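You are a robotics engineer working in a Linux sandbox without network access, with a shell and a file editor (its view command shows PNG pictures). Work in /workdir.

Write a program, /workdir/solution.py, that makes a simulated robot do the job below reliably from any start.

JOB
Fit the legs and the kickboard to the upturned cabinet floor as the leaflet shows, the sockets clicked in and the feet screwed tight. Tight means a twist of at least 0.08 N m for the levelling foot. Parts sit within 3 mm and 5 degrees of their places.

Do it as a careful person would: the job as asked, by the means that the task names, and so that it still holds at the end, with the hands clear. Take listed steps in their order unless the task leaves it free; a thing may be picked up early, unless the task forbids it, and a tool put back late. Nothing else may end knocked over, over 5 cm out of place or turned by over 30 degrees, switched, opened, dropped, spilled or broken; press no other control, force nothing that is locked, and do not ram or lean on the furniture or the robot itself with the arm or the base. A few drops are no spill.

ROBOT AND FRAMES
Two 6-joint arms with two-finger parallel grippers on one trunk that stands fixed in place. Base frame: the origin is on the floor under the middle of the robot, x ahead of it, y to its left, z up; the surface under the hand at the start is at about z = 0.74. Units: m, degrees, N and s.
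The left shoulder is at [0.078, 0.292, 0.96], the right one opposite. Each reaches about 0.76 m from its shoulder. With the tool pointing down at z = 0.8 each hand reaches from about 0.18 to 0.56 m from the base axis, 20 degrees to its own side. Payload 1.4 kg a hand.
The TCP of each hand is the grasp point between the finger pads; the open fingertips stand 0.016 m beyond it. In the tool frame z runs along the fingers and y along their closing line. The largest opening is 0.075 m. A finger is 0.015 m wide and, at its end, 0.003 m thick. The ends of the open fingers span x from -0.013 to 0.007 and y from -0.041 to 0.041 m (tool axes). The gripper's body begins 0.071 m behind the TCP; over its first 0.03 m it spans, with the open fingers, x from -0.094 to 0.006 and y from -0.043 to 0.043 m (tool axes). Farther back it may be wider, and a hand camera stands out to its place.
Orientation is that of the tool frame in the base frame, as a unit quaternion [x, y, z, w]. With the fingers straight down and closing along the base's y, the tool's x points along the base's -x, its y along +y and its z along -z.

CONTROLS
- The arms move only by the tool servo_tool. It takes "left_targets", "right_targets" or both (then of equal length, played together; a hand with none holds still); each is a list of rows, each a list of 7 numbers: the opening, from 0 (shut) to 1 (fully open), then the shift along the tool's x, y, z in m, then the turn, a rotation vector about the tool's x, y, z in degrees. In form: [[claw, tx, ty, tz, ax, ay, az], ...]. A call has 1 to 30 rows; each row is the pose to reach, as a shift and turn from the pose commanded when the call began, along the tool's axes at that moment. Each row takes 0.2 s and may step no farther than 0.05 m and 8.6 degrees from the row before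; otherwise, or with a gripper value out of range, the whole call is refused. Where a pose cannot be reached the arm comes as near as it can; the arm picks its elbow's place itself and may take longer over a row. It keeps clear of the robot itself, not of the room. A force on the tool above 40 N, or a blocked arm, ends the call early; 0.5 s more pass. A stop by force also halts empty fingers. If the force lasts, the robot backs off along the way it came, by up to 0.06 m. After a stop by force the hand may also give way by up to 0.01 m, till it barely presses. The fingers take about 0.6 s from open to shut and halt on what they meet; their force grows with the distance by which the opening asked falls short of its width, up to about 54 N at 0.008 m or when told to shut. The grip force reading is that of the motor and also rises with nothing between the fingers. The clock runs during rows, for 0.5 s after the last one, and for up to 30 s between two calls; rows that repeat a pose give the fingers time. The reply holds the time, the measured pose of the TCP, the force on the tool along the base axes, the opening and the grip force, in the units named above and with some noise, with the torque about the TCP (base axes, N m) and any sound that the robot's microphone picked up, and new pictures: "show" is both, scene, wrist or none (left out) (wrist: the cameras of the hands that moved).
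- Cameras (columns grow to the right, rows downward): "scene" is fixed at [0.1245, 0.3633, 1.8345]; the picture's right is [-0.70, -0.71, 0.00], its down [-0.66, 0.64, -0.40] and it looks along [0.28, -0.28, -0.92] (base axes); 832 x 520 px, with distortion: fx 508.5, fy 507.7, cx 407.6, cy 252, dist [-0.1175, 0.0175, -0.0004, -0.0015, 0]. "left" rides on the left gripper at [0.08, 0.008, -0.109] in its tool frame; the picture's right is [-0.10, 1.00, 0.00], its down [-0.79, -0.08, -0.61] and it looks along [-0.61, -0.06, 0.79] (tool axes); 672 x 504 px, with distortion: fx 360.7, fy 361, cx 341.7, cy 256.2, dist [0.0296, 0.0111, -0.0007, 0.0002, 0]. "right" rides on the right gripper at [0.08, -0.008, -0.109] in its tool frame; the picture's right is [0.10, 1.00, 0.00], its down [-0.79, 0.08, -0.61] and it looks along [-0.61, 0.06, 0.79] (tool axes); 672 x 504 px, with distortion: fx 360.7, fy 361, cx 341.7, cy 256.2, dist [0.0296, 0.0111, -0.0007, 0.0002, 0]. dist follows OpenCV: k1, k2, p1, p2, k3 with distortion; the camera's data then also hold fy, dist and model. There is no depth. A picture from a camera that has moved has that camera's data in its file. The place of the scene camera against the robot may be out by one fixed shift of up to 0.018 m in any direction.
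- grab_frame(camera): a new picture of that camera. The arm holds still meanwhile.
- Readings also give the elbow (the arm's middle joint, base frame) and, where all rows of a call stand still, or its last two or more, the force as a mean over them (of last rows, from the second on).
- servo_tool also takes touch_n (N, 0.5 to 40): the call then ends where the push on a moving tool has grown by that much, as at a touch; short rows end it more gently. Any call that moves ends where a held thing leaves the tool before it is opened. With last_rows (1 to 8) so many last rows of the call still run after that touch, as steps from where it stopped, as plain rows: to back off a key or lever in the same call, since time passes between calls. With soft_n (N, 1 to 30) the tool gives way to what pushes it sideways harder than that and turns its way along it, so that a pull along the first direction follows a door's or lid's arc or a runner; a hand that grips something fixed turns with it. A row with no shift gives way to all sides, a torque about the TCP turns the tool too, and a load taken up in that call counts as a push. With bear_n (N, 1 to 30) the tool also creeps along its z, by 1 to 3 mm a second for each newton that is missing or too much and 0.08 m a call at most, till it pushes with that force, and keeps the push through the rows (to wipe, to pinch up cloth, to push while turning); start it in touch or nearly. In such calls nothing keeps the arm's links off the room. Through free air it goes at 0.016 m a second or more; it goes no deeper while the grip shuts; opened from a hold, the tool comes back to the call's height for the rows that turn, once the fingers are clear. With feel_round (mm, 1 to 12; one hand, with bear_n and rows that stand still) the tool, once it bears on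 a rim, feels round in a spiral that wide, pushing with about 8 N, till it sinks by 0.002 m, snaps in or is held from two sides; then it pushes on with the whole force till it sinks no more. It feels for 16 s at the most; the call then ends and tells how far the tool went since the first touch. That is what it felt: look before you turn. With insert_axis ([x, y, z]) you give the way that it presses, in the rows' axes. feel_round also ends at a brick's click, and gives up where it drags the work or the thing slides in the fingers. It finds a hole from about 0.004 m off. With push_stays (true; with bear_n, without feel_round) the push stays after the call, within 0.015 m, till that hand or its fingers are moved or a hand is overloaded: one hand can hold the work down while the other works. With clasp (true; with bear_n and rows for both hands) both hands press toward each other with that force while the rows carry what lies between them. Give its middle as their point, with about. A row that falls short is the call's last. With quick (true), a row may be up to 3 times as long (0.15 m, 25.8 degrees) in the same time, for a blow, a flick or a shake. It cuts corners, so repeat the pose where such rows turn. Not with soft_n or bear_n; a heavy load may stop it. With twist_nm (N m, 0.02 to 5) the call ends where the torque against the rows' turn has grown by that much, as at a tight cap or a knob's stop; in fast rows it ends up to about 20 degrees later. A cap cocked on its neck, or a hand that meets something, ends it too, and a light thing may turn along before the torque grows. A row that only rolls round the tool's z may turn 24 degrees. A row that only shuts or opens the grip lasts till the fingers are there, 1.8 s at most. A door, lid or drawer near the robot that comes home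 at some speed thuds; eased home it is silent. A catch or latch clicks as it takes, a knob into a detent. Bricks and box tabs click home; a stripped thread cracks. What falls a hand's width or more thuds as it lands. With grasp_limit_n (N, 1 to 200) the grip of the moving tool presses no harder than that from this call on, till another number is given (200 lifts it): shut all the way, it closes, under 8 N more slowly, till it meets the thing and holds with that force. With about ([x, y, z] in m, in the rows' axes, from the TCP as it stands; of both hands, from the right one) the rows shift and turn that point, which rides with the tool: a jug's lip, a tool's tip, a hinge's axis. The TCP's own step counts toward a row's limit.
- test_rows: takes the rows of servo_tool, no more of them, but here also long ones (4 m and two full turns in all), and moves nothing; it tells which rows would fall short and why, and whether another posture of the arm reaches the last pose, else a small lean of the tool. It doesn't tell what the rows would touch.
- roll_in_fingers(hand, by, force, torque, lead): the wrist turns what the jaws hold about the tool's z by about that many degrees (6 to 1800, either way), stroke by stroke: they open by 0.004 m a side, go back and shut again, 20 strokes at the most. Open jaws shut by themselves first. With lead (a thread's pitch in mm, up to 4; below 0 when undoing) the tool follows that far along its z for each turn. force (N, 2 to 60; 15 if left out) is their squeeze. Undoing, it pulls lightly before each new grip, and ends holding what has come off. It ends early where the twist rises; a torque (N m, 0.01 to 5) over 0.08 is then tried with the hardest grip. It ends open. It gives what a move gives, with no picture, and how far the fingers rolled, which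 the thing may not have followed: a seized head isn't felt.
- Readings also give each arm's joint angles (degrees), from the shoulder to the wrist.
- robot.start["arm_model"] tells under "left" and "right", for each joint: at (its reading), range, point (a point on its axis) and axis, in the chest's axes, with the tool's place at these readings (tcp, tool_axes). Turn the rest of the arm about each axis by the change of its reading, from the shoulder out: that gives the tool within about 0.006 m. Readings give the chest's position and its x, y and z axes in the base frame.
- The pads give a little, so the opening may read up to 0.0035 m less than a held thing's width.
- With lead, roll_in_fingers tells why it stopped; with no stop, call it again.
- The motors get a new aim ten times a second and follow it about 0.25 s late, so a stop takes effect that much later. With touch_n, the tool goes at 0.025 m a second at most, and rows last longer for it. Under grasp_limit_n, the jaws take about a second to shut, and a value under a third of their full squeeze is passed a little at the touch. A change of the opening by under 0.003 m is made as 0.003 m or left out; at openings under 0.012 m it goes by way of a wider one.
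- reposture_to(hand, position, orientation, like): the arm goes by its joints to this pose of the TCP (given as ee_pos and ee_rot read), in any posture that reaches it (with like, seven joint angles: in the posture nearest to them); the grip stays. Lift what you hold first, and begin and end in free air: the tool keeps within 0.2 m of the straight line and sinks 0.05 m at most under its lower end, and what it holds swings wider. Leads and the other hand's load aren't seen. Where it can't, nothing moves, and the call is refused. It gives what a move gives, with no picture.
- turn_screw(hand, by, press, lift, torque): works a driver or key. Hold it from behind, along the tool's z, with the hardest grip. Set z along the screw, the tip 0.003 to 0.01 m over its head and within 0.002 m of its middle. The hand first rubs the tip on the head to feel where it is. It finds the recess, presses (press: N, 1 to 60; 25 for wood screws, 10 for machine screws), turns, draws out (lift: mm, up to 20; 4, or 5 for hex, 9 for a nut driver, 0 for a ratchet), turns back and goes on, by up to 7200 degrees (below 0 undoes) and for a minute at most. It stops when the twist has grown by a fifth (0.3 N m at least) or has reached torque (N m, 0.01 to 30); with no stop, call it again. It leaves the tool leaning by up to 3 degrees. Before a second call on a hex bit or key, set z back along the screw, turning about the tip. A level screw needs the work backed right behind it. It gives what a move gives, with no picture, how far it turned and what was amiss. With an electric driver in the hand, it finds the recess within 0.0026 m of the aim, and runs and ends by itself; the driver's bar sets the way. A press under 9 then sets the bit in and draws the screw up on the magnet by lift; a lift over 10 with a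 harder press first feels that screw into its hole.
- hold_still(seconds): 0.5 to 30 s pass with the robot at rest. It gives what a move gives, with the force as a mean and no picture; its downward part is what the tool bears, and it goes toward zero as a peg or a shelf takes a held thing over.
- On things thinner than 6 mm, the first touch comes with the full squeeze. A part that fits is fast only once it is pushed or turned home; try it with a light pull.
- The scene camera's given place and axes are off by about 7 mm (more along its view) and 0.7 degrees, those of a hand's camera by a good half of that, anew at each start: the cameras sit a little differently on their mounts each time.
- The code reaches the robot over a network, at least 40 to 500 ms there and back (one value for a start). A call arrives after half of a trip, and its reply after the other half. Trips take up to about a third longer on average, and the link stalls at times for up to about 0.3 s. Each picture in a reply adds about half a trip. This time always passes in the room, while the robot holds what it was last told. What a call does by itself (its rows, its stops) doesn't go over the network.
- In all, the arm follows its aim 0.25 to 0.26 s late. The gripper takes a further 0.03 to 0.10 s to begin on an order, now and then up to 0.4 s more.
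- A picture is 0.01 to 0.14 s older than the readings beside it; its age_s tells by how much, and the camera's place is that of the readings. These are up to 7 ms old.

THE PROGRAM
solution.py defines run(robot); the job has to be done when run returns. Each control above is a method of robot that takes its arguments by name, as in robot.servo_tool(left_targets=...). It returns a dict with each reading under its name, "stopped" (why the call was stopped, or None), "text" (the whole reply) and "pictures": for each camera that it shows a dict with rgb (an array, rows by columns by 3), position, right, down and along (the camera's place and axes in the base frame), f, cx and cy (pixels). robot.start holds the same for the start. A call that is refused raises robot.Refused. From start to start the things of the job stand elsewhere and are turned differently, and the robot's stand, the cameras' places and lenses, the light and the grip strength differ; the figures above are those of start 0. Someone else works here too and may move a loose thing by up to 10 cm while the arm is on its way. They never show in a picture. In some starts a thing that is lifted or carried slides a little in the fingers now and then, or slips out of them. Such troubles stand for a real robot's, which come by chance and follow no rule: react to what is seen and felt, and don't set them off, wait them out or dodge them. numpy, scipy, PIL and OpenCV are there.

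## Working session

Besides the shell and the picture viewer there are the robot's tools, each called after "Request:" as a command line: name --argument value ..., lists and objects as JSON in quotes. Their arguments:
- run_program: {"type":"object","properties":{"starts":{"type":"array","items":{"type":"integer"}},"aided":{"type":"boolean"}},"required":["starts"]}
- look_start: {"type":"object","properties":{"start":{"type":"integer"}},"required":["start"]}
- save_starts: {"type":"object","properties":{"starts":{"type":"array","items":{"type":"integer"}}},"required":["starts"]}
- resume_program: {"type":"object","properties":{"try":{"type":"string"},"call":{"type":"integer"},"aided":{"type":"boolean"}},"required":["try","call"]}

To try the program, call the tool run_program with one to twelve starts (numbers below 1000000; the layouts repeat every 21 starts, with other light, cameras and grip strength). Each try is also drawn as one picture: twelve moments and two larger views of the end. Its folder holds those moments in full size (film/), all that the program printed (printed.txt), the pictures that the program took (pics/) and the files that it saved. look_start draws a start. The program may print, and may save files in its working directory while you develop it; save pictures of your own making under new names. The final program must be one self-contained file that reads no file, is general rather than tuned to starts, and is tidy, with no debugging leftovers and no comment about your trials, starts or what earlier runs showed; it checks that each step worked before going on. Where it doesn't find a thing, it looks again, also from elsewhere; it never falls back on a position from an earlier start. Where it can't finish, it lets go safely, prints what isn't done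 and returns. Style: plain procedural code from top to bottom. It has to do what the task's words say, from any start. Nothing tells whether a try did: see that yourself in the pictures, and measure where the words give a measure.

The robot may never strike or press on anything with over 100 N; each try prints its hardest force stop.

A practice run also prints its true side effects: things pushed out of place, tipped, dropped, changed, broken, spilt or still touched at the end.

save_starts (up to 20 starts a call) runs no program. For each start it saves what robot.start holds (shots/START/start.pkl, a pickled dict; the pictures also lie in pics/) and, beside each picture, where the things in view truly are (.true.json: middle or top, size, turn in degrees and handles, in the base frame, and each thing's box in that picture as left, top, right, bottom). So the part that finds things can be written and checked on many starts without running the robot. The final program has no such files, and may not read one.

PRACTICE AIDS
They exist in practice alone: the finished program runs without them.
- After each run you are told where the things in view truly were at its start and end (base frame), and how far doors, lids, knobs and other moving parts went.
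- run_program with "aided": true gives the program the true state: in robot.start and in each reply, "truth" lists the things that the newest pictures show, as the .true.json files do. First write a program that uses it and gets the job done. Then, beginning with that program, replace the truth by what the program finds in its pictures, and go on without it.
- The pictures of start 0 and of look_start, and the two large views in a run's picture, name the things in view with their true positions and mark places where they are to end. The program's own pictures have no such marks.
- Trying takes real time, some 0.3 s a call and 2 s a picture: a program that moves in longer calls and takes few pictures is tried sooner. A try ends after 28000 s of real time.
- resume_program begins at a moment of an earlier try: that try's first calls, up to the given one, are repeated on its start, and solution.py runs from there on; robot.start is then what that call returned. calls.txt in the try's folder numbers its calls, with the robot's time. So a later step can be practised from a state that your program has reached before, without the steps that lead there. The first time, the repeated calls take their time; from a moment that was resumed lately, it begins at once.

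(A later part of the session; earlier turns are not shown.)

```bash
cd /workdir && cat src/p55* 
```

```text
# ---------------------------------------------------------------- finding the things on the table

def level_grid(low, high, step):
    """Points on the table between two corners, in rows along y."""
    xs, ys = (np.arange(a, b, step) for a, b in zip(low, high))
    return np.stack(np.meshgrid(xs, ys, [TABLE], indexing="ij"), -1)[:, :, 0]


CELL = 0.005
PLACES = level_grid(*AREA, CELL)
LEVELS = (np.arange(28) + 0.7) * CELL
COUNTS = {"socket": 4, "leg": 4, "clip": 2, "foot": 4, "board": 1}
# The ways in which a thing may lie: tilt, and the range and step of its headings.
RESTS = {"socket": [(0, 90, 15), (180, 90, 15), (105, 360, 20)],
         "leg": [(0, 1, 1), (90, 360, 15)],
         "foot": [(0, 1, 1), (180, 1, 1), (50, 360, 20), (68, 360, 20), (85, 360, 20)],
         "clip": [(0, 360, 15)], "board": [(0, 180, 3)], "block": [(0, 90, 3)],
         "leaflet": [(0, 180, 2)], "floor": [(0, 180, 2)]}


def survey_postures(hand, count, earlier):
    """Postures whose pictures show the hand's side of the table from sides not yet seen."""
    cells = level_grid(*AREA, 0.04).reshape(-1, 3) + 0.03 * UP
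    cells = cells[(SIDE[hand] * cells[:, 1] > -0.03) & (cells[:, 0] < 0.79 + 0.07 * SIDE[hand])]
    aims = cells[WORLD["random"].integers(len(cells), size=5000)]
    postures = high_and_clear(hand, lookouts(hand, aims, (0.28, 0.5), len(aims)), 0.935)
    cameras = np.array([*(tool_at(hand, postures) @ ARMS[hand]["seat"]),
                        *(view["pose"] for view in earlier)])
    local = apply(inverse(cameras), cells)
    x, y = np.moveaxis(local[..., :2] / np.maximum(local[..., 2:], 0.01), -1, 0)
    rays = cells - cameras[:, None, :3, 3]
    worth = ((np.abs(x) < 0.8) & (y > -0.6) & (y < np.where(np.abs(x) > 0.5, 0.05, -0.13))
             ) * np.minimum(0.4 / np.linalg.norm(rays, axis=-1), 1) ** 2
    rays, chosen = unit(rays), []
    for thing in things_of("board", "leaflet") + [TRUNK] * bool(earlier):
        for back in np.arange(0, 0.25, 0.015):
            worth *= distance_to(thing, cells - back * rays) > 0
    taken = list(range(len(postures), len(cameras)))
    while len(chosen) < count:
        if not taken:
            chosen.append(np.argmax(worth[:len(postures)].sum(1)))
        k = taken.pop() if taken else chosen[-1]
        worth = worth * (1 - np.sqrt(worth[k] / (worth.max(0) + 1e-9))
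                         * np.clip(0.9 - np.linalg.norm(rays - rays[k], axis=-1), 0.45, 1))
    return list(postures[chosen])


def survey_tour(hand, count, earlier):
    todo, views = survey_postures(hand, count, earlier), []
    while todo:
        near = int(np.argmin([np.abs(q - posture(hand)).sum() for q in todo]))
        views.append(hand_view(hand, travel(hand, todo.pop(near), claw=1.0, rest=2, show="wrist")))
    return views


def colour_maps(view, things):
    """Where a view shows each colour, and how far it sees there before a known thing; half size."""
    red, green, blue = cv2.split(cv2.GaussianBlur(colours_of(view), (0, 0), 1.0)[::2, ::2] + 0.02)
    rays = to_rays(view, 2 * np.indices(red.shape)[::-1].reshape(2, -1).T) @ view["pose"][:3, :3]
    material, depth, _ = (a.reshape(red.shape) for a in cast(view, things + view["own"], rays[:, :2]))
    level = (red + green + blue) / 3
    dark, cool, verdant = level < 0.36, red < 1.18 * blue, green > 1.06 * red
    masks = {GREEN: verdant & ~dark, WOOD: red > 1.16 * green,
             WHITE: (red < 1.25 * blue) & ~verdant & (material != WHITE),
             BLACK: dark | cool & ~verdant & ((level < 0.55) | (material != WHITE))}
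    maps = {colour: np.where(ndimage.maximum_filter(mask, 2), 1, np.where(dark, 0, -1))
            for colour, mask in masks.items()}
    return maps, np.where(ndimage.maximum_filter(material == HAND, 9),
                          ndimage.minimum_filter(depth, 9), ndimage.minimum_filter(depth, 3))


def volumes(views, things, colours):
    """Per colour and cell over the table, how well the views agree that the cell is of it."""
    points = (PLACES[:, :, None] + LEVELS[:, None] * UP).reshape(-1, 3).astype(np.float32)
    hits, misses = np.zeros((2, len(colours), len(points)), np.float32)
    for view in views:
        maps, depth = colour_maps(view, things)
        back = inverse(view["pose"]).astype(np.float32)
        x, y, z = back[:3, :3] @ points.T + back[:3, 3:]
        seen = np.nonzero((np.abs(x) < z) & (np.abs(y) < 0.75 * z))[0]
        pixels = to_pixels(view, np.c_[x[seen], y[seen]] / z[seen, None])
        inside = inside_picture(view, pixels, 2)
        seen, (column, row) = seen[inside], np.rint(pixels[inside] / 2).astype(int).T
        weight = np.minimum(0.45 / z[seen], 1) ** 2 * (z[seen] < depth[row, column])
        for k, colour in enumerate(colours):
            value = maps[colour][row, column]
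            hits[k, seen] += weight * (value > 0)
            misses[k, seen] += weight * (value < 0)
    agreement = np.exp(-misses / (0.6 + 0.12 * hits)) * (hits + 0.2) / (hits + 0.6)
    return agreement.reshape(len(colours), *PLACES.shape[:2], len(LEVELS))


def corners(kind):
    return np.vstack([piece["points"] for piece in SHAPES[kind]])


def resting(kind, turn):
    """The pose in which a thing, turned so, just touches the level plane z = 0."""
    return frame(turn, -(corners(kind) @ turn.T)[:, 2].min() * UP)


def template(kind, pose, levels):
    """Weights on cells: for those inside the thing, against those just outside of it."""
    points = apply(pose, corners(kind))
    half = int(np.abs(points[:, :2]).max() / CELL) + 4
    across = np.arange(-half, half + 1) * CELL
    cells = np.stack(np.meshgrid(across, across, levels[levels < points[:, 2].max() + 0.016],
                                 indexing="ij"), -1)
    local = apply(inverse(pose), cells.reshape(-1, 3))
    gap = np.min([(local @ piece["planes"][:, :3].T + piece["planes"][:, 3]).max(1)
                  for piece in SHAPES[kind]], 0).reshape(cells.shape[:3])
    inside, shell = gap < 0.0005, (gap > 0.005) & (gap < 0.014)
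    return (inside / inside.sum() - shell / shell.sum()).astype(np.float32)


def ground_at(points):
    """The height of what a part would stand on: table, cabinet floor, block or a hole in it."""
    ground = np.full(points.shape[:-1], TABLE)
    for thing in things_of("floor", "block"):
        local = np.abs(apply(inverse(thing["pose"]), points)[..., :2])
        if thing["kind"] == "floor":
            ground[(local < (0.17, 0.12)).all(-1)] = FLOOR_TOP
        else:
            ground[(local < 0.078).all(-1)] = TABLE + 0.041
            ground[np.linalg.norm(local - 0.04, axis=-1) < 0.008] = TABLE + 0.012
    return ground


def match(volume, kind, rest, levels=slice(None)):
    """For each place on the table, the best score of a way to lie, and the pose that has it."""
    tilt, period, step = rest
    poses = np.array([resting(kind, rot_z(yaw * DEG) @ rot_x(tilt * DEG))
                      for yaw in range(0, period, step)])
    ground = ground_at(PLACES) - TABLE
    raises = np.rint(ground / CELL).astype(int)
    scores = np.zeros((len(poses), *ground.shape))
    for pose, score in zip(poses, scores):
        weights = np.moveaxis(template(kind, pose, LEVELS[levels]), 2, 0)
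        for raised in np.unique(raises):
            slabs = np.moveaxis(volume[:, :, raised:][:, :, levels], 2, 0)
            score += (raises == raised) * sum(
                cv2.filter2D(slab, -1, weight, borderType=cv2.BORDER_REPLICATE)
                for slab, weight in zip(slabs, weights))
    return scores.max(0), shifted(poses[scores.argmax(0)], PLACES + ground[..., None] * UP)


def peak(scores):
    return np.unravel_index(scores.argmax(), scores.shape)


def surroundings(thing):
    """The things that show round a thing; one of its kind in about its place is the thing itself."""
    middle = middle_of(thing)
    return [t for t in drawn(thing)
            if t["kind"] != thing["kind"] or np.linalg.norm(middle_of(t) - middle) > 0.02]


def fit_turned(views, thing, slack, reaches):
    """Fit a thing's edges; a leg's spigot and a foot's flats hardly show how they are turned."""
    others = surroundings(thing)
    fit = fit_edges(views, [thing], others, slack, reaches)
    free = fit["share"] > 0.5 and slack[5] > 0.03
    turns = {"leg": (-30, 30), "foot": (-10, 10)}.get(thing["kind"], ()) if free else ()
    return max([fit] + [fit_edges(views, [dict(thing, pose=fit["pose"] @ frame(rot_z(turn * DEG)))],
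                                  others, slack, (4, 3, reaches[-1])) for turn in turns],
               key=lambda fit: fit["share"])


def slack_of(thing):
    """How far a thing at rest may be from where it is thought to be."""
    if thing["kind"] == "board":
        return spread(10, 4)
    if abs(thing["pose"][2, 2]) < np.cos(10 * DEG):
        return spread(10, 12)
    return np.array([0.01, 0.01, 0.001, 0.004, 0.004, 0.2])


def confirm(views, thing, slack=None):
    """Fit a thing in the views that show it best, and tell the share and count of agreeing edges."""
    others, slack = surroundings(thing), slack_of(thing) if slack is None else slack
    counts = np.array([len(visible_edges(view, [thing], others, 4, 6.0)[0]) for view in views])
    views = [views[k] for k in np.argsort(-counts)[:5] if counts[k] > max(0.4 * counts.max(), 4)]
    placed = dict(thing, pose=fit_turned(views, thing, slack, (12, 8, 5, 3))["pose"])
    fits = [fit_edges([view], [placed], others, slack / 3, (4, 2), spacing=2.0) for view in views]
    dbg("confirm", thing["kind"], (middle_of(placed) / MM).round(), tilt_of(placed["pose"]) / DEG, np.mean([f["share"] for f in fits] or [0.0]))  #D
    return dict(placed, share=np.mean([fit["share"] for fit in fits] or [0.0]),
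                count=sum(fit["count"] for fit in fits), edges=sum(fit["edges"] for fit in fits))


def find_fixture(views, volume, kind, levels):
    """Add the block or the board, from the best places of its colour."""
    scores, poses = match(volume, kind, RESTS[kind][0], levels)
    for _ in range(8):
        pose = poses[peak(scores)]
        thing = max((confirm(views, {"kind": kind, "pose": pose @ frame(rot_z(turn))})
                     for turn in (0, np.pi)), key=lambda thing: thing["count"] * thing["share"])
        if thing["share"] > 0.58:
            WORLD["things"].append(thing)
            return
        scores[np.linalg.norm(PLACES - pose[:3, 3], axis=-1) < 0.02] = 0


def overlaps(thing, depth):
    points = np.vstack([apply(thing["pose"], SKINS[thing["kind"]]), middle_of(thing)])
    return any(distance_to(other, points).min() < -depth for other in obstacles(thing)
               if other["kind"] in COUNTS or other["kind"] == "stand")


def best_part(views, guesses, least):
    found = [confirm(views, thing) for thing in guesses if not overlaps(thing, 0.008)]
    return max((thing for thing in found if thing["share"] > least and not overlaps(thing, 0.005)),
               key=lambda thing: thing["share"], default=None)


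def swung(thing, angle):
    """The thing turned about the vertical through its middle."""
    middle = middle_of(thing)
    return dict(thing, pose=frame(rot_z(angle), middle) @ shifted(thing["pose"], -middle))


def find_parts(views, volume):
    """Add the loose parts, the clearest first; at each place all likely ways to lie compete."""
    maps = []
    for kind in ("socket", "leg", "clip", "foot"):
        for rest in RESTS[kind] * (len(things_of(kind)) < COUNTS[kind]):
            scores, poses = match(volume, kind, rest)
            maps.append((kind, rest[0], scores, poses, middle_of({"kind": kind, "pose": poses})))
    for thing in things_of(*COUNTS):
        for _, _, scores, _, middles in maps:
            scores[distance_to(thing, middles) < 0.004] = 0
    for _ in range(45):
        maps = [m for m in maps if len(things_of(m[0])) < COUNTS[m[0]] and m[2].max() > 0.28]
        if not maps:
            break
        most, middle = max(((m[2].max(), m[4][peak(m[2])]) for m in maps), key=lambda pair: pair[0])
        upright, fallen = [], []
        for kind, tilt, scores, poses, middles in maps:
            apart = np.linalg.norm((middles - middle)[..., :2], axis=-1)
            place = peak(scores * (apart < 0.02))
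            if scores[place] > 0.65 * most:
                (fallen if tilt else upright).append({"kind": kind, "pose": poses[place]})
            scores[apart < 0.012] = 0
        dbg("part", (middle / MM).round(), most)  #D
        turned = [swung(thing, turn * DEG) for thing in fallen for turn in range(45, 360, 45)
                  if tilt_of(thing["pose"]) < 3 and most > 0.45]
        thing = (best_part(views, upright, 0.78 - 0.25 * most) or best_part(views, fallen, 0.75)
                 or best_part(views, turned, 0.68))
        if thing:
            WORLD["things"].append(thing)
            for _, _, scores, _, middles in maps:
                scores[distance_to(thing, middles) < 0.012] = 0


def things_of(*kinds):
    return [t for t in WORLD["things"] if t["kind"] in kinds]


def middle_of(thing):
    points = corners(thing["kind"])
    return apply(thing["pose"], (0, 0, (points[:, 2].min() + points[:, 2].max()) / 2))


def check_things(views):
    """Forget the parts that aren't where they were; the one at hand has to show that it is."""
    for thing in things_of(*COUNTS):
        found = confirm(views, thing)
        unseen = found["edges"] < 60 and thing is not WORLD["plan"].get("thing")
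        if found["share"] < (0.3 if "seat" in thing else 0.6) and not unseen:
            WORLD["things"] = obstacles(thing)
        elif "seat" not in thing and found["share"] >= 0.6:
            thing["pose"] = found["pose"]


def check_seat(views):
    """Look whether the part at hand has ended on its seat, fitted or not."""
    thing, seat = WORLD["plan"].get("thing"), WORLD["plan"].get("seat")
    if seat is None or "seat" in thing:
        return
    kind, floor = thing["kind"], WORLD["floor"]["pose"]
    home = floor @ home_of(kind, seat, yaw_of(inverse(floor) @ thing["pose"]))
    everything, WORLD["things"] = WORLD["things"], obstacles(thing)
    found = max((confirm(views, {"kind": kind, "pose": over(home, height)}, spread(4, 3))
                 for height in np.arange(0, FITS[kind][1] + 0.005, 0.009)), key=lambda t: t["share"])
    if found["share"] < 0.66:
        WORLD["things"] = everything
        return
    pose = seated_pose(kind, seat, inverse(floor) @ found["pose"])
    WORLD["things"].append(found if pose is None else dict(found, pose=pose, seat=seat))


def find_things(views):
    """Find what is missing."""
    if not (things_of("block") and things_of("board")):
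        green, wood = volumes(views, drawn(), (GREEN, WOOD))
        if not things_of("block"):
            find_fixture(views, wood, "block", slice(5, 12, 2))
        if not things_of("board"):
            find_fixture(views, green, "board", slice(1, None, 4))
    if things_of("board") and not things_of("stand"):
        WORLD["things"].append({"kind": "stand",
                                "pose": standing(things_of("board")[0]["pose"], TABLE)})
    if not things_of("leaflet"):
        white, = volumes(views, drawn(), (WHITE,))
        scores, poses = match(white, "leaflet", RESTS["leaflet"][0], slice(0, 3))
        dbg("leaflet", scores.max(), poses[peak(scores)][:2, 3], yaw_of(poses[peak(scores)]) / DEG)  #D
        if scores.max() > 0.2:
            WORLD["things"].append({"kind": "leaflet", "pose": poses[peak(scores)]})
    if missing_parts():
        find_parts(views, volumes(views, drawn(), (BLACK,))[0])


def missing_parts():
    return [kind for kind, count in COUNTS.items() if len(things_of(kind)) < count]


def refind_floor(views):
    """Follow the floor if it has been moved; one that is far off is found by its white."""
    before = WORLD["floor"]["pose"]
    found = confirm(views, WORLD["floor"])
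    if found["share"] < 0.66:
        white, = volumes(views, things_of("leaflet", "board", "block") + [TRUNK], (WHITE,))
        scores, poses = match(white, "floor", RESTS["floor"][0], slice(0, 1))
        pose = poses[peak(scores)]
        turn = yaw_of(before) + wrap(yaw_of(pose) - yaw_of(before), np.pi)
        move_floor(frame(rot_z(turn), (*pose[:2, 3], FLOOR_TOP)))
        found = better(found, confirm(views, WORLD["floor"]))
    if found["share"] < 0.6:
        move_floor(before)
        raise RuntimeError("the cabinet floor isn't to be found")
    move_floor(standing(found["pose"], FLOOR_TOP))


def survey():
    """Look over the table, and again from other places while something is missing."""
    views, WORLD["views"] = [place_view(view) for view in WORLD["views"]], []
    for tours, count in enumerate((10, 6, 6)):
        for hand in HANDS[::-1]:
            park(other_hand(hand))
            views += survey_tour(hand, count, views if tours else [])
        dbg_views(views)  #D
        if not tours and WORLD["ground"] is not None:
            refind_floor(views)
            check_seat(views)
            check_things(views)
        find_things(views)
        dbg_world()  #D
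        if not missing_parts():
            break
    if WORLD["ground"] is None:
        points = np.vstack([apply(t["pose"], corners(t["kind"])) for t in WORLD["things"]])
        WORLD["ground"] = ConvexHull(points[:, :2]).equations
    WORLD["known"] = True
```

```bash
cd /workdir && cat src/p60* 
```

```text
# ---------------------------------------------------------------- planning moves

PAD = np.array([-0.002, 0.0, 0.008])
SIGHT_LINE = np.linspace((0.08, 0.0, -0.13), PAD, 12)
# Per part: its width in the fingers, how low on it their tips may go, the least height of the
# pads' middle, how much higher the very tips still hold it, and the grip force.
HOLDS = {"socket": (0.046, 0.0185, 0.027, 0.008, 200), "leg": (0.032, 0.05, 0.06, 0.023, 200),
         "clip": (0.042, 0.003, 0.008, 0.003, 22), "foot": (0.053, 0.042, 0.052, 0.009, 200),
         "board": (0.016, 0.093, 0.1, 0.0, 200)}
# Per part: its height over the floor when it is home, how far above that it enters, and how
# far off it may be there.
FITS = {"socket": (-0.010, 0.010, 0.0013), "leg": (0.0057, 0.0223, 0.002),
        "clip": (0.028, 0.073, 0.0013), "foot": (0.0703, 0.030, 0.002),
        "board": (0.0, 0.032, 0.002)}
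# Per part: in how many turns it fits, the most that the hand may slant while fitting it, and the
# most strain.
LIMITS = {"socket": (4, 29, 0.2), "leg": (4, 41, 0.34), "clip": (1, 41, 0.34),
          "foot": (12, 41, 0.34), "board": (1, 91, 0.9)}
SIDE_REST = {"socket": 105 * DEG, "leg": 90 * DEG, "foot": 88 * DEG}


def open_width(kind):
    return float(np.clip(HOLDS[kind][0] + 0.02, 0.045, WIDEST))


def reach_width(kind):
    """The opening for taking a part up; the board isn't seen on the last of the way."""
    return 0.066 if kind == "board" else open_width(kind)


def grip_choices(kind):
    """Rows of yaw, pitch, shift (mm), whether only the tips hold, and what the choice costs."""
    if kind == "board":
        return [(yaw, pitch, shift, 0, (shift / 240) ** 2) for yaw, pitch, shift in
                product((0, 180), range(-90, 91, 3), range(-150, 151, 10))]
    yaws = [yaw for yaw in np.arange(0, 360, 7.5) if kind != "clip" or abs(yaw % 180 - 90) < 38]
    pitches = range(-40, 61, 4) if kind == "clip" else range(-135, 136, 5)
    rows = [(yaw, pitch, 0, 0, 0.0) for yaw, pitch in product(yaws, pitches)]
    for shift, cost, least in ((0, 0.06, 0), (8, 0.09, 0), (15, 0.14, 0), (-6, 0.2, 50), (-10, 0.3, 55)):
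        rows += [(yaw, pitch, shift, 1, cost) for yaw, pitch in product(yaws, range(least, 76, 3))]
    return rows


def grips_of(kind):
    """Tool poses, in a part's frame, that hold it, and their costs."""
    width, low, middle, spare, _ = HOLDS[kind]
    yaw, pitch, shift, shallow, cost = np.array(grip_choices(kind), float).T
    turns = hand_turn(yaw * DEG, pitch * DEG)
    depth = -(turns @ (np.array([(-0.010, 0, 0.016), (0.007, 0, 0.016)]) - PAD).T)[:, 2].min(1)
    pads = np.c_[MM * shift * np.cos(yaw * DEG), MM * shift * np.sin(yaw * DEG),
                 np.maximum(low + depth, middle) + shallow * spare]
    grips = frame(turns, pads) @ frame(place=-PAD)
    balls = hand_balls(width + 0.004)
    gap = distance_to({"kind": kind, "pose": np.eye(4)}, apply(grips, balls[:, :3])) - balls[:, 3]
    good = (gap.min(1) > 0) & (gap[:, -len(BODY_BALLS):].min(1) > 0.003)
    return grips[good], cost[good]


GRIPS = {kind: grips_of(kind) for kind in HOLDS}


def home_of(kind, seat, turn=0.0):
    """A part's fitted pose in the floor's frame."""
    place = np.array([0, 0.0985, 0]) if kind == "board" else SEATS[seat]
    return frame(rot_z(turn), place + FITS[kind][0] * UP)


def backed_off(tools, distance):
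    """Tool poses drawn back, halfway between straight up and along the fingers."""
    return shifted(tools, distance * unit(UP - tools[..., :3, 2]))


def is_tippy(thing):
    return thing["kind"] in ("leg", "foot", "board", "leaflet") and "seat" not in thing


def strain(hand, tools, opening, things, rise=0.035, slack=0.0, most=np.inf):
    """What it costs the hand to work at each tool pose and over it; infinite where it can't.

    most limits the cost of the posture itself. With a slack of 1, the margins that a plan keeps
    may be used up.
    """
    shape, tools = tools.shape[:-2], tools.reshape(-1, 4, 4)
    things = [dict(thing, tippy=is_tippy(thing)) for thing in things]
    cost = np.full(len(tools), np.inf)
    keep = np.nonzero(leeway(joints_for(hand, tools)) > (1.5 - 3.5 * slack) * DEG)[0]
    q, above = joints_for(hand, tools[keep]), joints_for(hand, shifted(tools[keep], rise * UP))
    pads, wrist = apply(tools[keep], PAD), chain(hand, q)[1][:, 3:5, :2]
    total = (np.linalg.norm(wrist - pads[:, None, :2], axis=-1).sum(1) + 0.02 * np.abs(q[:, 5])
             + 0.03 * np.maximum(1 - leeway(q) / (10 * DEG), 0)
             + 0.5 * np.maximum(48 * DEG - np.minimum(q, above)[:, 2], 0))
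    gap = np.where((leeway(above) > -(1 + 3.5 * slack) * DEG) & (total < most), 1.0, -1.0)
    backed = joints_for(hand, backed_off(tools[keep], 0.025))
    for postures in (q, backed, above, backed - RUN_UP):
        clear = np.nonzero(gap > -0.003 * slack)[0]
        for part in np.array_split(clear, len(clear) // 4000 + 1) if len(clear) else []:
            outer, own = clearance(hand, postures[part], opening, things)
            gap[part] = np.min([gap[part], outer, own / 1.7], 0)
    for board in (thing for thing in things if thing["kind"] == "board"):
        total += 0.3 * (distance_to(board, apply(tools[keep], SIGHT_LINE)).min(-1) < 0.003)
    for failed in WORLD["failed"]:
        total += 0.08 * ((np.linalg.norm(pads - failed[:3, 3], axis=1) < 0.07)
                         & ((tools[keep, :3, :3] * failed[:3, :3]).sum((1, 2)) > 2.9))
    total += 0.45 * np.maximum(1 - gap / 0.008, 0) ** 2
    cost[keep] = np.where(gap > -0.003 * slack, total, np.inf)
    return cost.reshape(shape)


def turns_of(kind):
    return np.arange(LIMITS[kind][0]) * 2 * np.pi / LIMITS[kind][0]


def seat_costs(hand, thing, seat, grips, slack=0.0):
    """Per turn of the part and grip, the cost of fitting it at a seat."""
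    kind = thing["kind"]
    things = [t for t in obstacles(thing) if t.get("seat") != seat or kind in ("leg", "board")]
    upright = grips[:, 2, 2] < -np.cos((LIMITS[kind][1] + 8 * slack) * DEG)
    costs = np.full((LIMITS[kind][0], len(grips)), np.inf)
    tools = (WORLD["floor"]["pose"] @ home_of(kind, seat, turns_of(kind)))[:, None] @ grips[upright]
    costs[:, upright] = strain(hand, tools, open_width(kind), things, FITS[kind][1] + 0.012, slack,
                               LIMITS[kind][2] + 0.25 * slack)
    return costs


def pick_costs(hand, thing, poses, grips, slack=0.0):
    """Per pose of a part and grip, the cost of taking it up or putting it down there."""
    tools = poses[..., None, :, :] @ grips
    slant = np.abs(tools[..., 2, 1])
    level = slant < np.sin(np.where(poses[..., None, 2, 2] < 0.96, 36, 8 + 12 * slack) * DEG)
    costs = np.full(level.shape, np.inf)
    costs[level] = 0.4 * strain(hand, tools[level], reach_width(thing["kind"]), obstacles(thing),
                                slack=slack)
    return costs + 0.4 * slant + 2.5 * np.maximum(STRAIGHT - joints_for(hand, tools)[..., 2], 0)


def takings(thing):
    """The poses in which a part can be taken.

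    The board's top may be drawn near in its stand. Where that isn't enough the fingers lean more,
    and the board swings into line with them as it comes out.
    """
    pose = thing["pose"]
    if not any(distance_to(stand, pose[:3, 3]) < 0 for stand in things_of("stand")):
        return pose[None]
    side, low, high = np.sign(pose[0, 1]), frame(place=0.012 * UP), frame(place=0.1 * UP)
    leans = np.clip(6 * DEG - side * np.arcsin(pose[2, 1]), 0, 7 * DEG) * np.array([0, 0.5, 1])
    poses = pose @ low @ frame(rot_x(side * leans)) @ inverse(low)
    swung_out = poses[-1] @ high @ frame(rot_x(side * np.arange(12, 21, 2) * DEG)) @ inverse(high)
    return np.concatenate([poses, swung_out]) if WORLD["slack"] else poses


def skew_of(thing, poses):
    """By how much the fingers meet a part too far askew if they take it as in these poses."""
    return np.maximum(np.arccos(np.minimum(poses[..., :3, 2] @ thing["pose"][:3, 2], 1)) - 10 * DEG, 0)


def taking_costs(hand, thing, grips):
    """Per way of taking a part and grip, the cost; fingers that are askew have to take its middle."""
    poses = takings(thing)
    skew = skew_of(thing, poses)[:, None]
    costs = pick_costs(hand, thing, poses, grips, WORLD["slack"]) + 1.2 * skew
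    return np.where((skew > 0) & (np.abs(apply(grips, PAD)[:, 0]) > 0.011), np.inf, costs)


def picks_of(thing):
    """Per hand and grip, the cost of taking a part from where it is."""
    grips, costs = GRIPS[thing["kind"]]
    return {hand: taking_costs(hand, thing, grips).min(0) + costs for hand in HANDS}


def fits_of(thing, seat):
    """Per hand and grip, the cost of fitting a part at a seat."""
    grips, costs = GRIPS[thing["kind"]]
    firm = costs < 0.1
    fits = {hand: np.full(len(grips), np.inf) for hand in HANDS}
    for hand in HANDS:
        fits[hand][firm] = (seat_costs(hand, thing, seat, grips[firm], WORLD["slack"] / 2).min(0)
                            + 7 * costs[firm])
    return fits


def is_fallen(thing):
    return tilt_of(thing["pose"]) > 20 * DEG


def board_rests(board):
    """Poses in which the board can stand free on the table, the roomiest first."""
    poses = frame(rot_z(np.arange(0, 360, 15) * DEG)[:, None], level_grid(*AREA, 0.04).reshape(-1, 3))
    poses = poses.reshape(-1, 4, 4)
    borne = apply(poses, [(-0.1, 0, 0), (0.1, 0, 0)])[..., :2]
    poses = poses[(borne @ WORLD["ground"][:, :2].T + WORLD["ground"][:, 2]).max((1, 2)) < 0.01]
    spine = apply(poses, box(np.linspace(-0.17, 0.17, 12), [0], (0.01, 0.06)))
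    gap = np.min([distance_to(t, spine).min(1) - 0.02 * (t["kind"] in COUNTS)
                  for t in obstacles(board) + [TRUNK]], 0)
    order = np.argsort(-np.minimum(gap, 0.08) + WORLD["random"].uniform(0, 0.02, len(gap)))
    return poses[order[gap[order] > 0.025][:500]]


def rest_poses(thing):
    """Poses in which a part can be put down: the small ones on the cabinet floor's free middle."""
    kind, pose = thing["kind"], thing["pose"]
    if kind == "board":
        return board_rests(thing)
    spots = apply(WORLD["floor"]["pose"], box((-0.035, 0.035), (-0.075, -0.025, 0.025, 0.075), [0]))
    for other in obstacles(thing, WORLD["floor"]):
        spots = spots[distance_to(other, spots + 0.02 * UP) > 0.045]
    tilts = [np.eye(3)]
    if is_fallen(thing) and kind in SIDE_REST:
        tilts.append(rot_x(SIDE_REST[kind]) @ rot_z(np.arctan2(pose[2, 0], pose[2, 1])))
    poses = np.array([resting(kind, rot_z(yaw * DEG) @ tilt)
                      for tilt in tilts for yaw in range(0, 360, 15)])
    poses = shifted(poses, -middle_of({"kind": kind, "pose": poses}) * (1, 1, 0))
    return shifted(poses, spots[:, None]).reshape(-1, 4, 4)


def some_of(costs, count):
    """Indices of some cheap choices, not all alike."""
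    order = np.argsort(costs + WORLD["random"].uniform(0, 0.06, len(costs)))[:count]
    return order[np.isfinite(costs[order])]


def staged_plan(thing, picks, fits):
    """The first move of the cheapest way to a seat that puts the part down on the way."""
    poses, (grips, costs) = rest_poses(thing), GRIPS[thing["kind"]]
    level = (np.abs((thing["pose"] @ grips)[:, 2, 1]) < np.sin(4 * DEG)) & (costs == 0)
    chosen = {hand: np.unique(np.concatenate([some_of(picks[hand], 60), some_of(fits[hand], 90),
                                              np.nonzero(level & is_fallen(thing))[0]]))
              for hand in HANDS}
    rests = {hand: pick_costs(hand, thing, poses, grips[chosen[hand]], WORLD["slack"] / 2)
             for hand in HANDS}
    to_go = np.full(len(poses), np.inf)
    for _ in range(3):
        onward = {hand: np.minimum(fits[hand][chosen[hand]], 0.3 + (rests[hand] + to_go[:, None])
                                   .min(0, initial=np.inf)) + costs[chosen[hand]] for hand in HANDS}
        to_go = np.min([(rests[hand] + onward[hand]).min(1, initial=np.inf) for hand in HANDS], 0)
    plan, least = None, np.inf
    for hand in HANDS:
        total = picks[hand][chosen[hand]] + rests[hand] + to_go[:, None]
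        if total.min(initial=np.inf) < least:
            least, (pose, grip) = total.min(), peak(-total)
            plan = {"hand": hand, "thing": thing, "seat": None, "pose": poses[pose],
                    "grip": grips[chosen[hand][grip]]}
    return plan


def plan_move(things, seats):
    """The next move: share the parts out to the seats, and serve the farthest seat first."""
    picks = [picks_of(thing) for thing in things]
    fits = [fits_of(things[0], seat) for seat in seats]
    direct = np.array([[[pick[hand] + fit[hand] for hand in HANDS] for fit in fits] for pick in picks])
    staged = np.array([[0.7 + min(min(pick[hand].min() for hand in HANDS), 5)] for pick in picks])
    table = np.minimum(direct.min((2, 3)), staged)
    ahead = apply(WORLD["floor"]["pose"], SEATS[seats])[:, 0]
    for i, j in sorted(zip(*linear_sum_assignment(table)), key=lambda pair: -ahead[pair[1]]):
        plan = staged_plan(things[i], picks[i], fits[j]) if staged[i, 0] <= table[i, j] < 5 else None
        if plan:
            return plan
        if np.isfinite(direct[i, j].min()):
            side, grip = peak(-direct[i, j])
            return {"hand": HANDS[side], "thing": things[i], "seat": seats[j],
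                    "grip": GRIPS[things[i]["kind"]][0][grip]}
    return None


def loose_parts(*but):
    return [t for t in obstacles(*but) if t["kind"] in COUNTS and "seat" not in t]


def aside_plan(thing):
    """A move that puts a part out of the way."""
    return staged_plan(thing, picks_of(thing), fits_of(thing, 2))


def clearing_plan(things, seats):
    """A move that takes away what keeps the hands from these parts."""
    everything = WORLD["things"]
    middles = np.array([middle_of(thing) for thing in things])
    for blocker in sorted(loose_parts(*things), key=lambda t: distance_to(t, middles).min())[:4]:
        WORLD["things"] = obstacles(blocker)
        freed = plan_move(things, seats)
        WORLD["things"] = everything
        plan = freed and aside_plan(blocker)
        if plan:
            return plan
    return None


def next_move(kind, seats):
    """The next move toward fitting parts of a kind; a part that lies on a seat goes first."""
    homes = WORLD["floor"]["pose"] @ np.array([home_of(kind, seat) for seat in seats])
    points = apply(np.vstack([homes, over(homes, FITS[kind][1])]), SKINS[kind])
    blockers = [t for t in loose_parts() if distance_to(t, points).min() < 0.004]
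    things = blockers[:1] or [t for t in loose_parts() if t["kind"] == kind]
    if not things:
        raise RuntimeError("a %s isn't to be found" % kind)
    for WORLD["slack"] in (0.0, 0.5, 1.0):
        if things[0]["kind"] == kind:
            plan = plan_move(things, seats) or clearing_plan(things, seats)
        else:
            plan = aside_plan(things[0])
        if plan:
            return plan
    raise RuntimeError("no hand can take a %s to its place" % kind)
```

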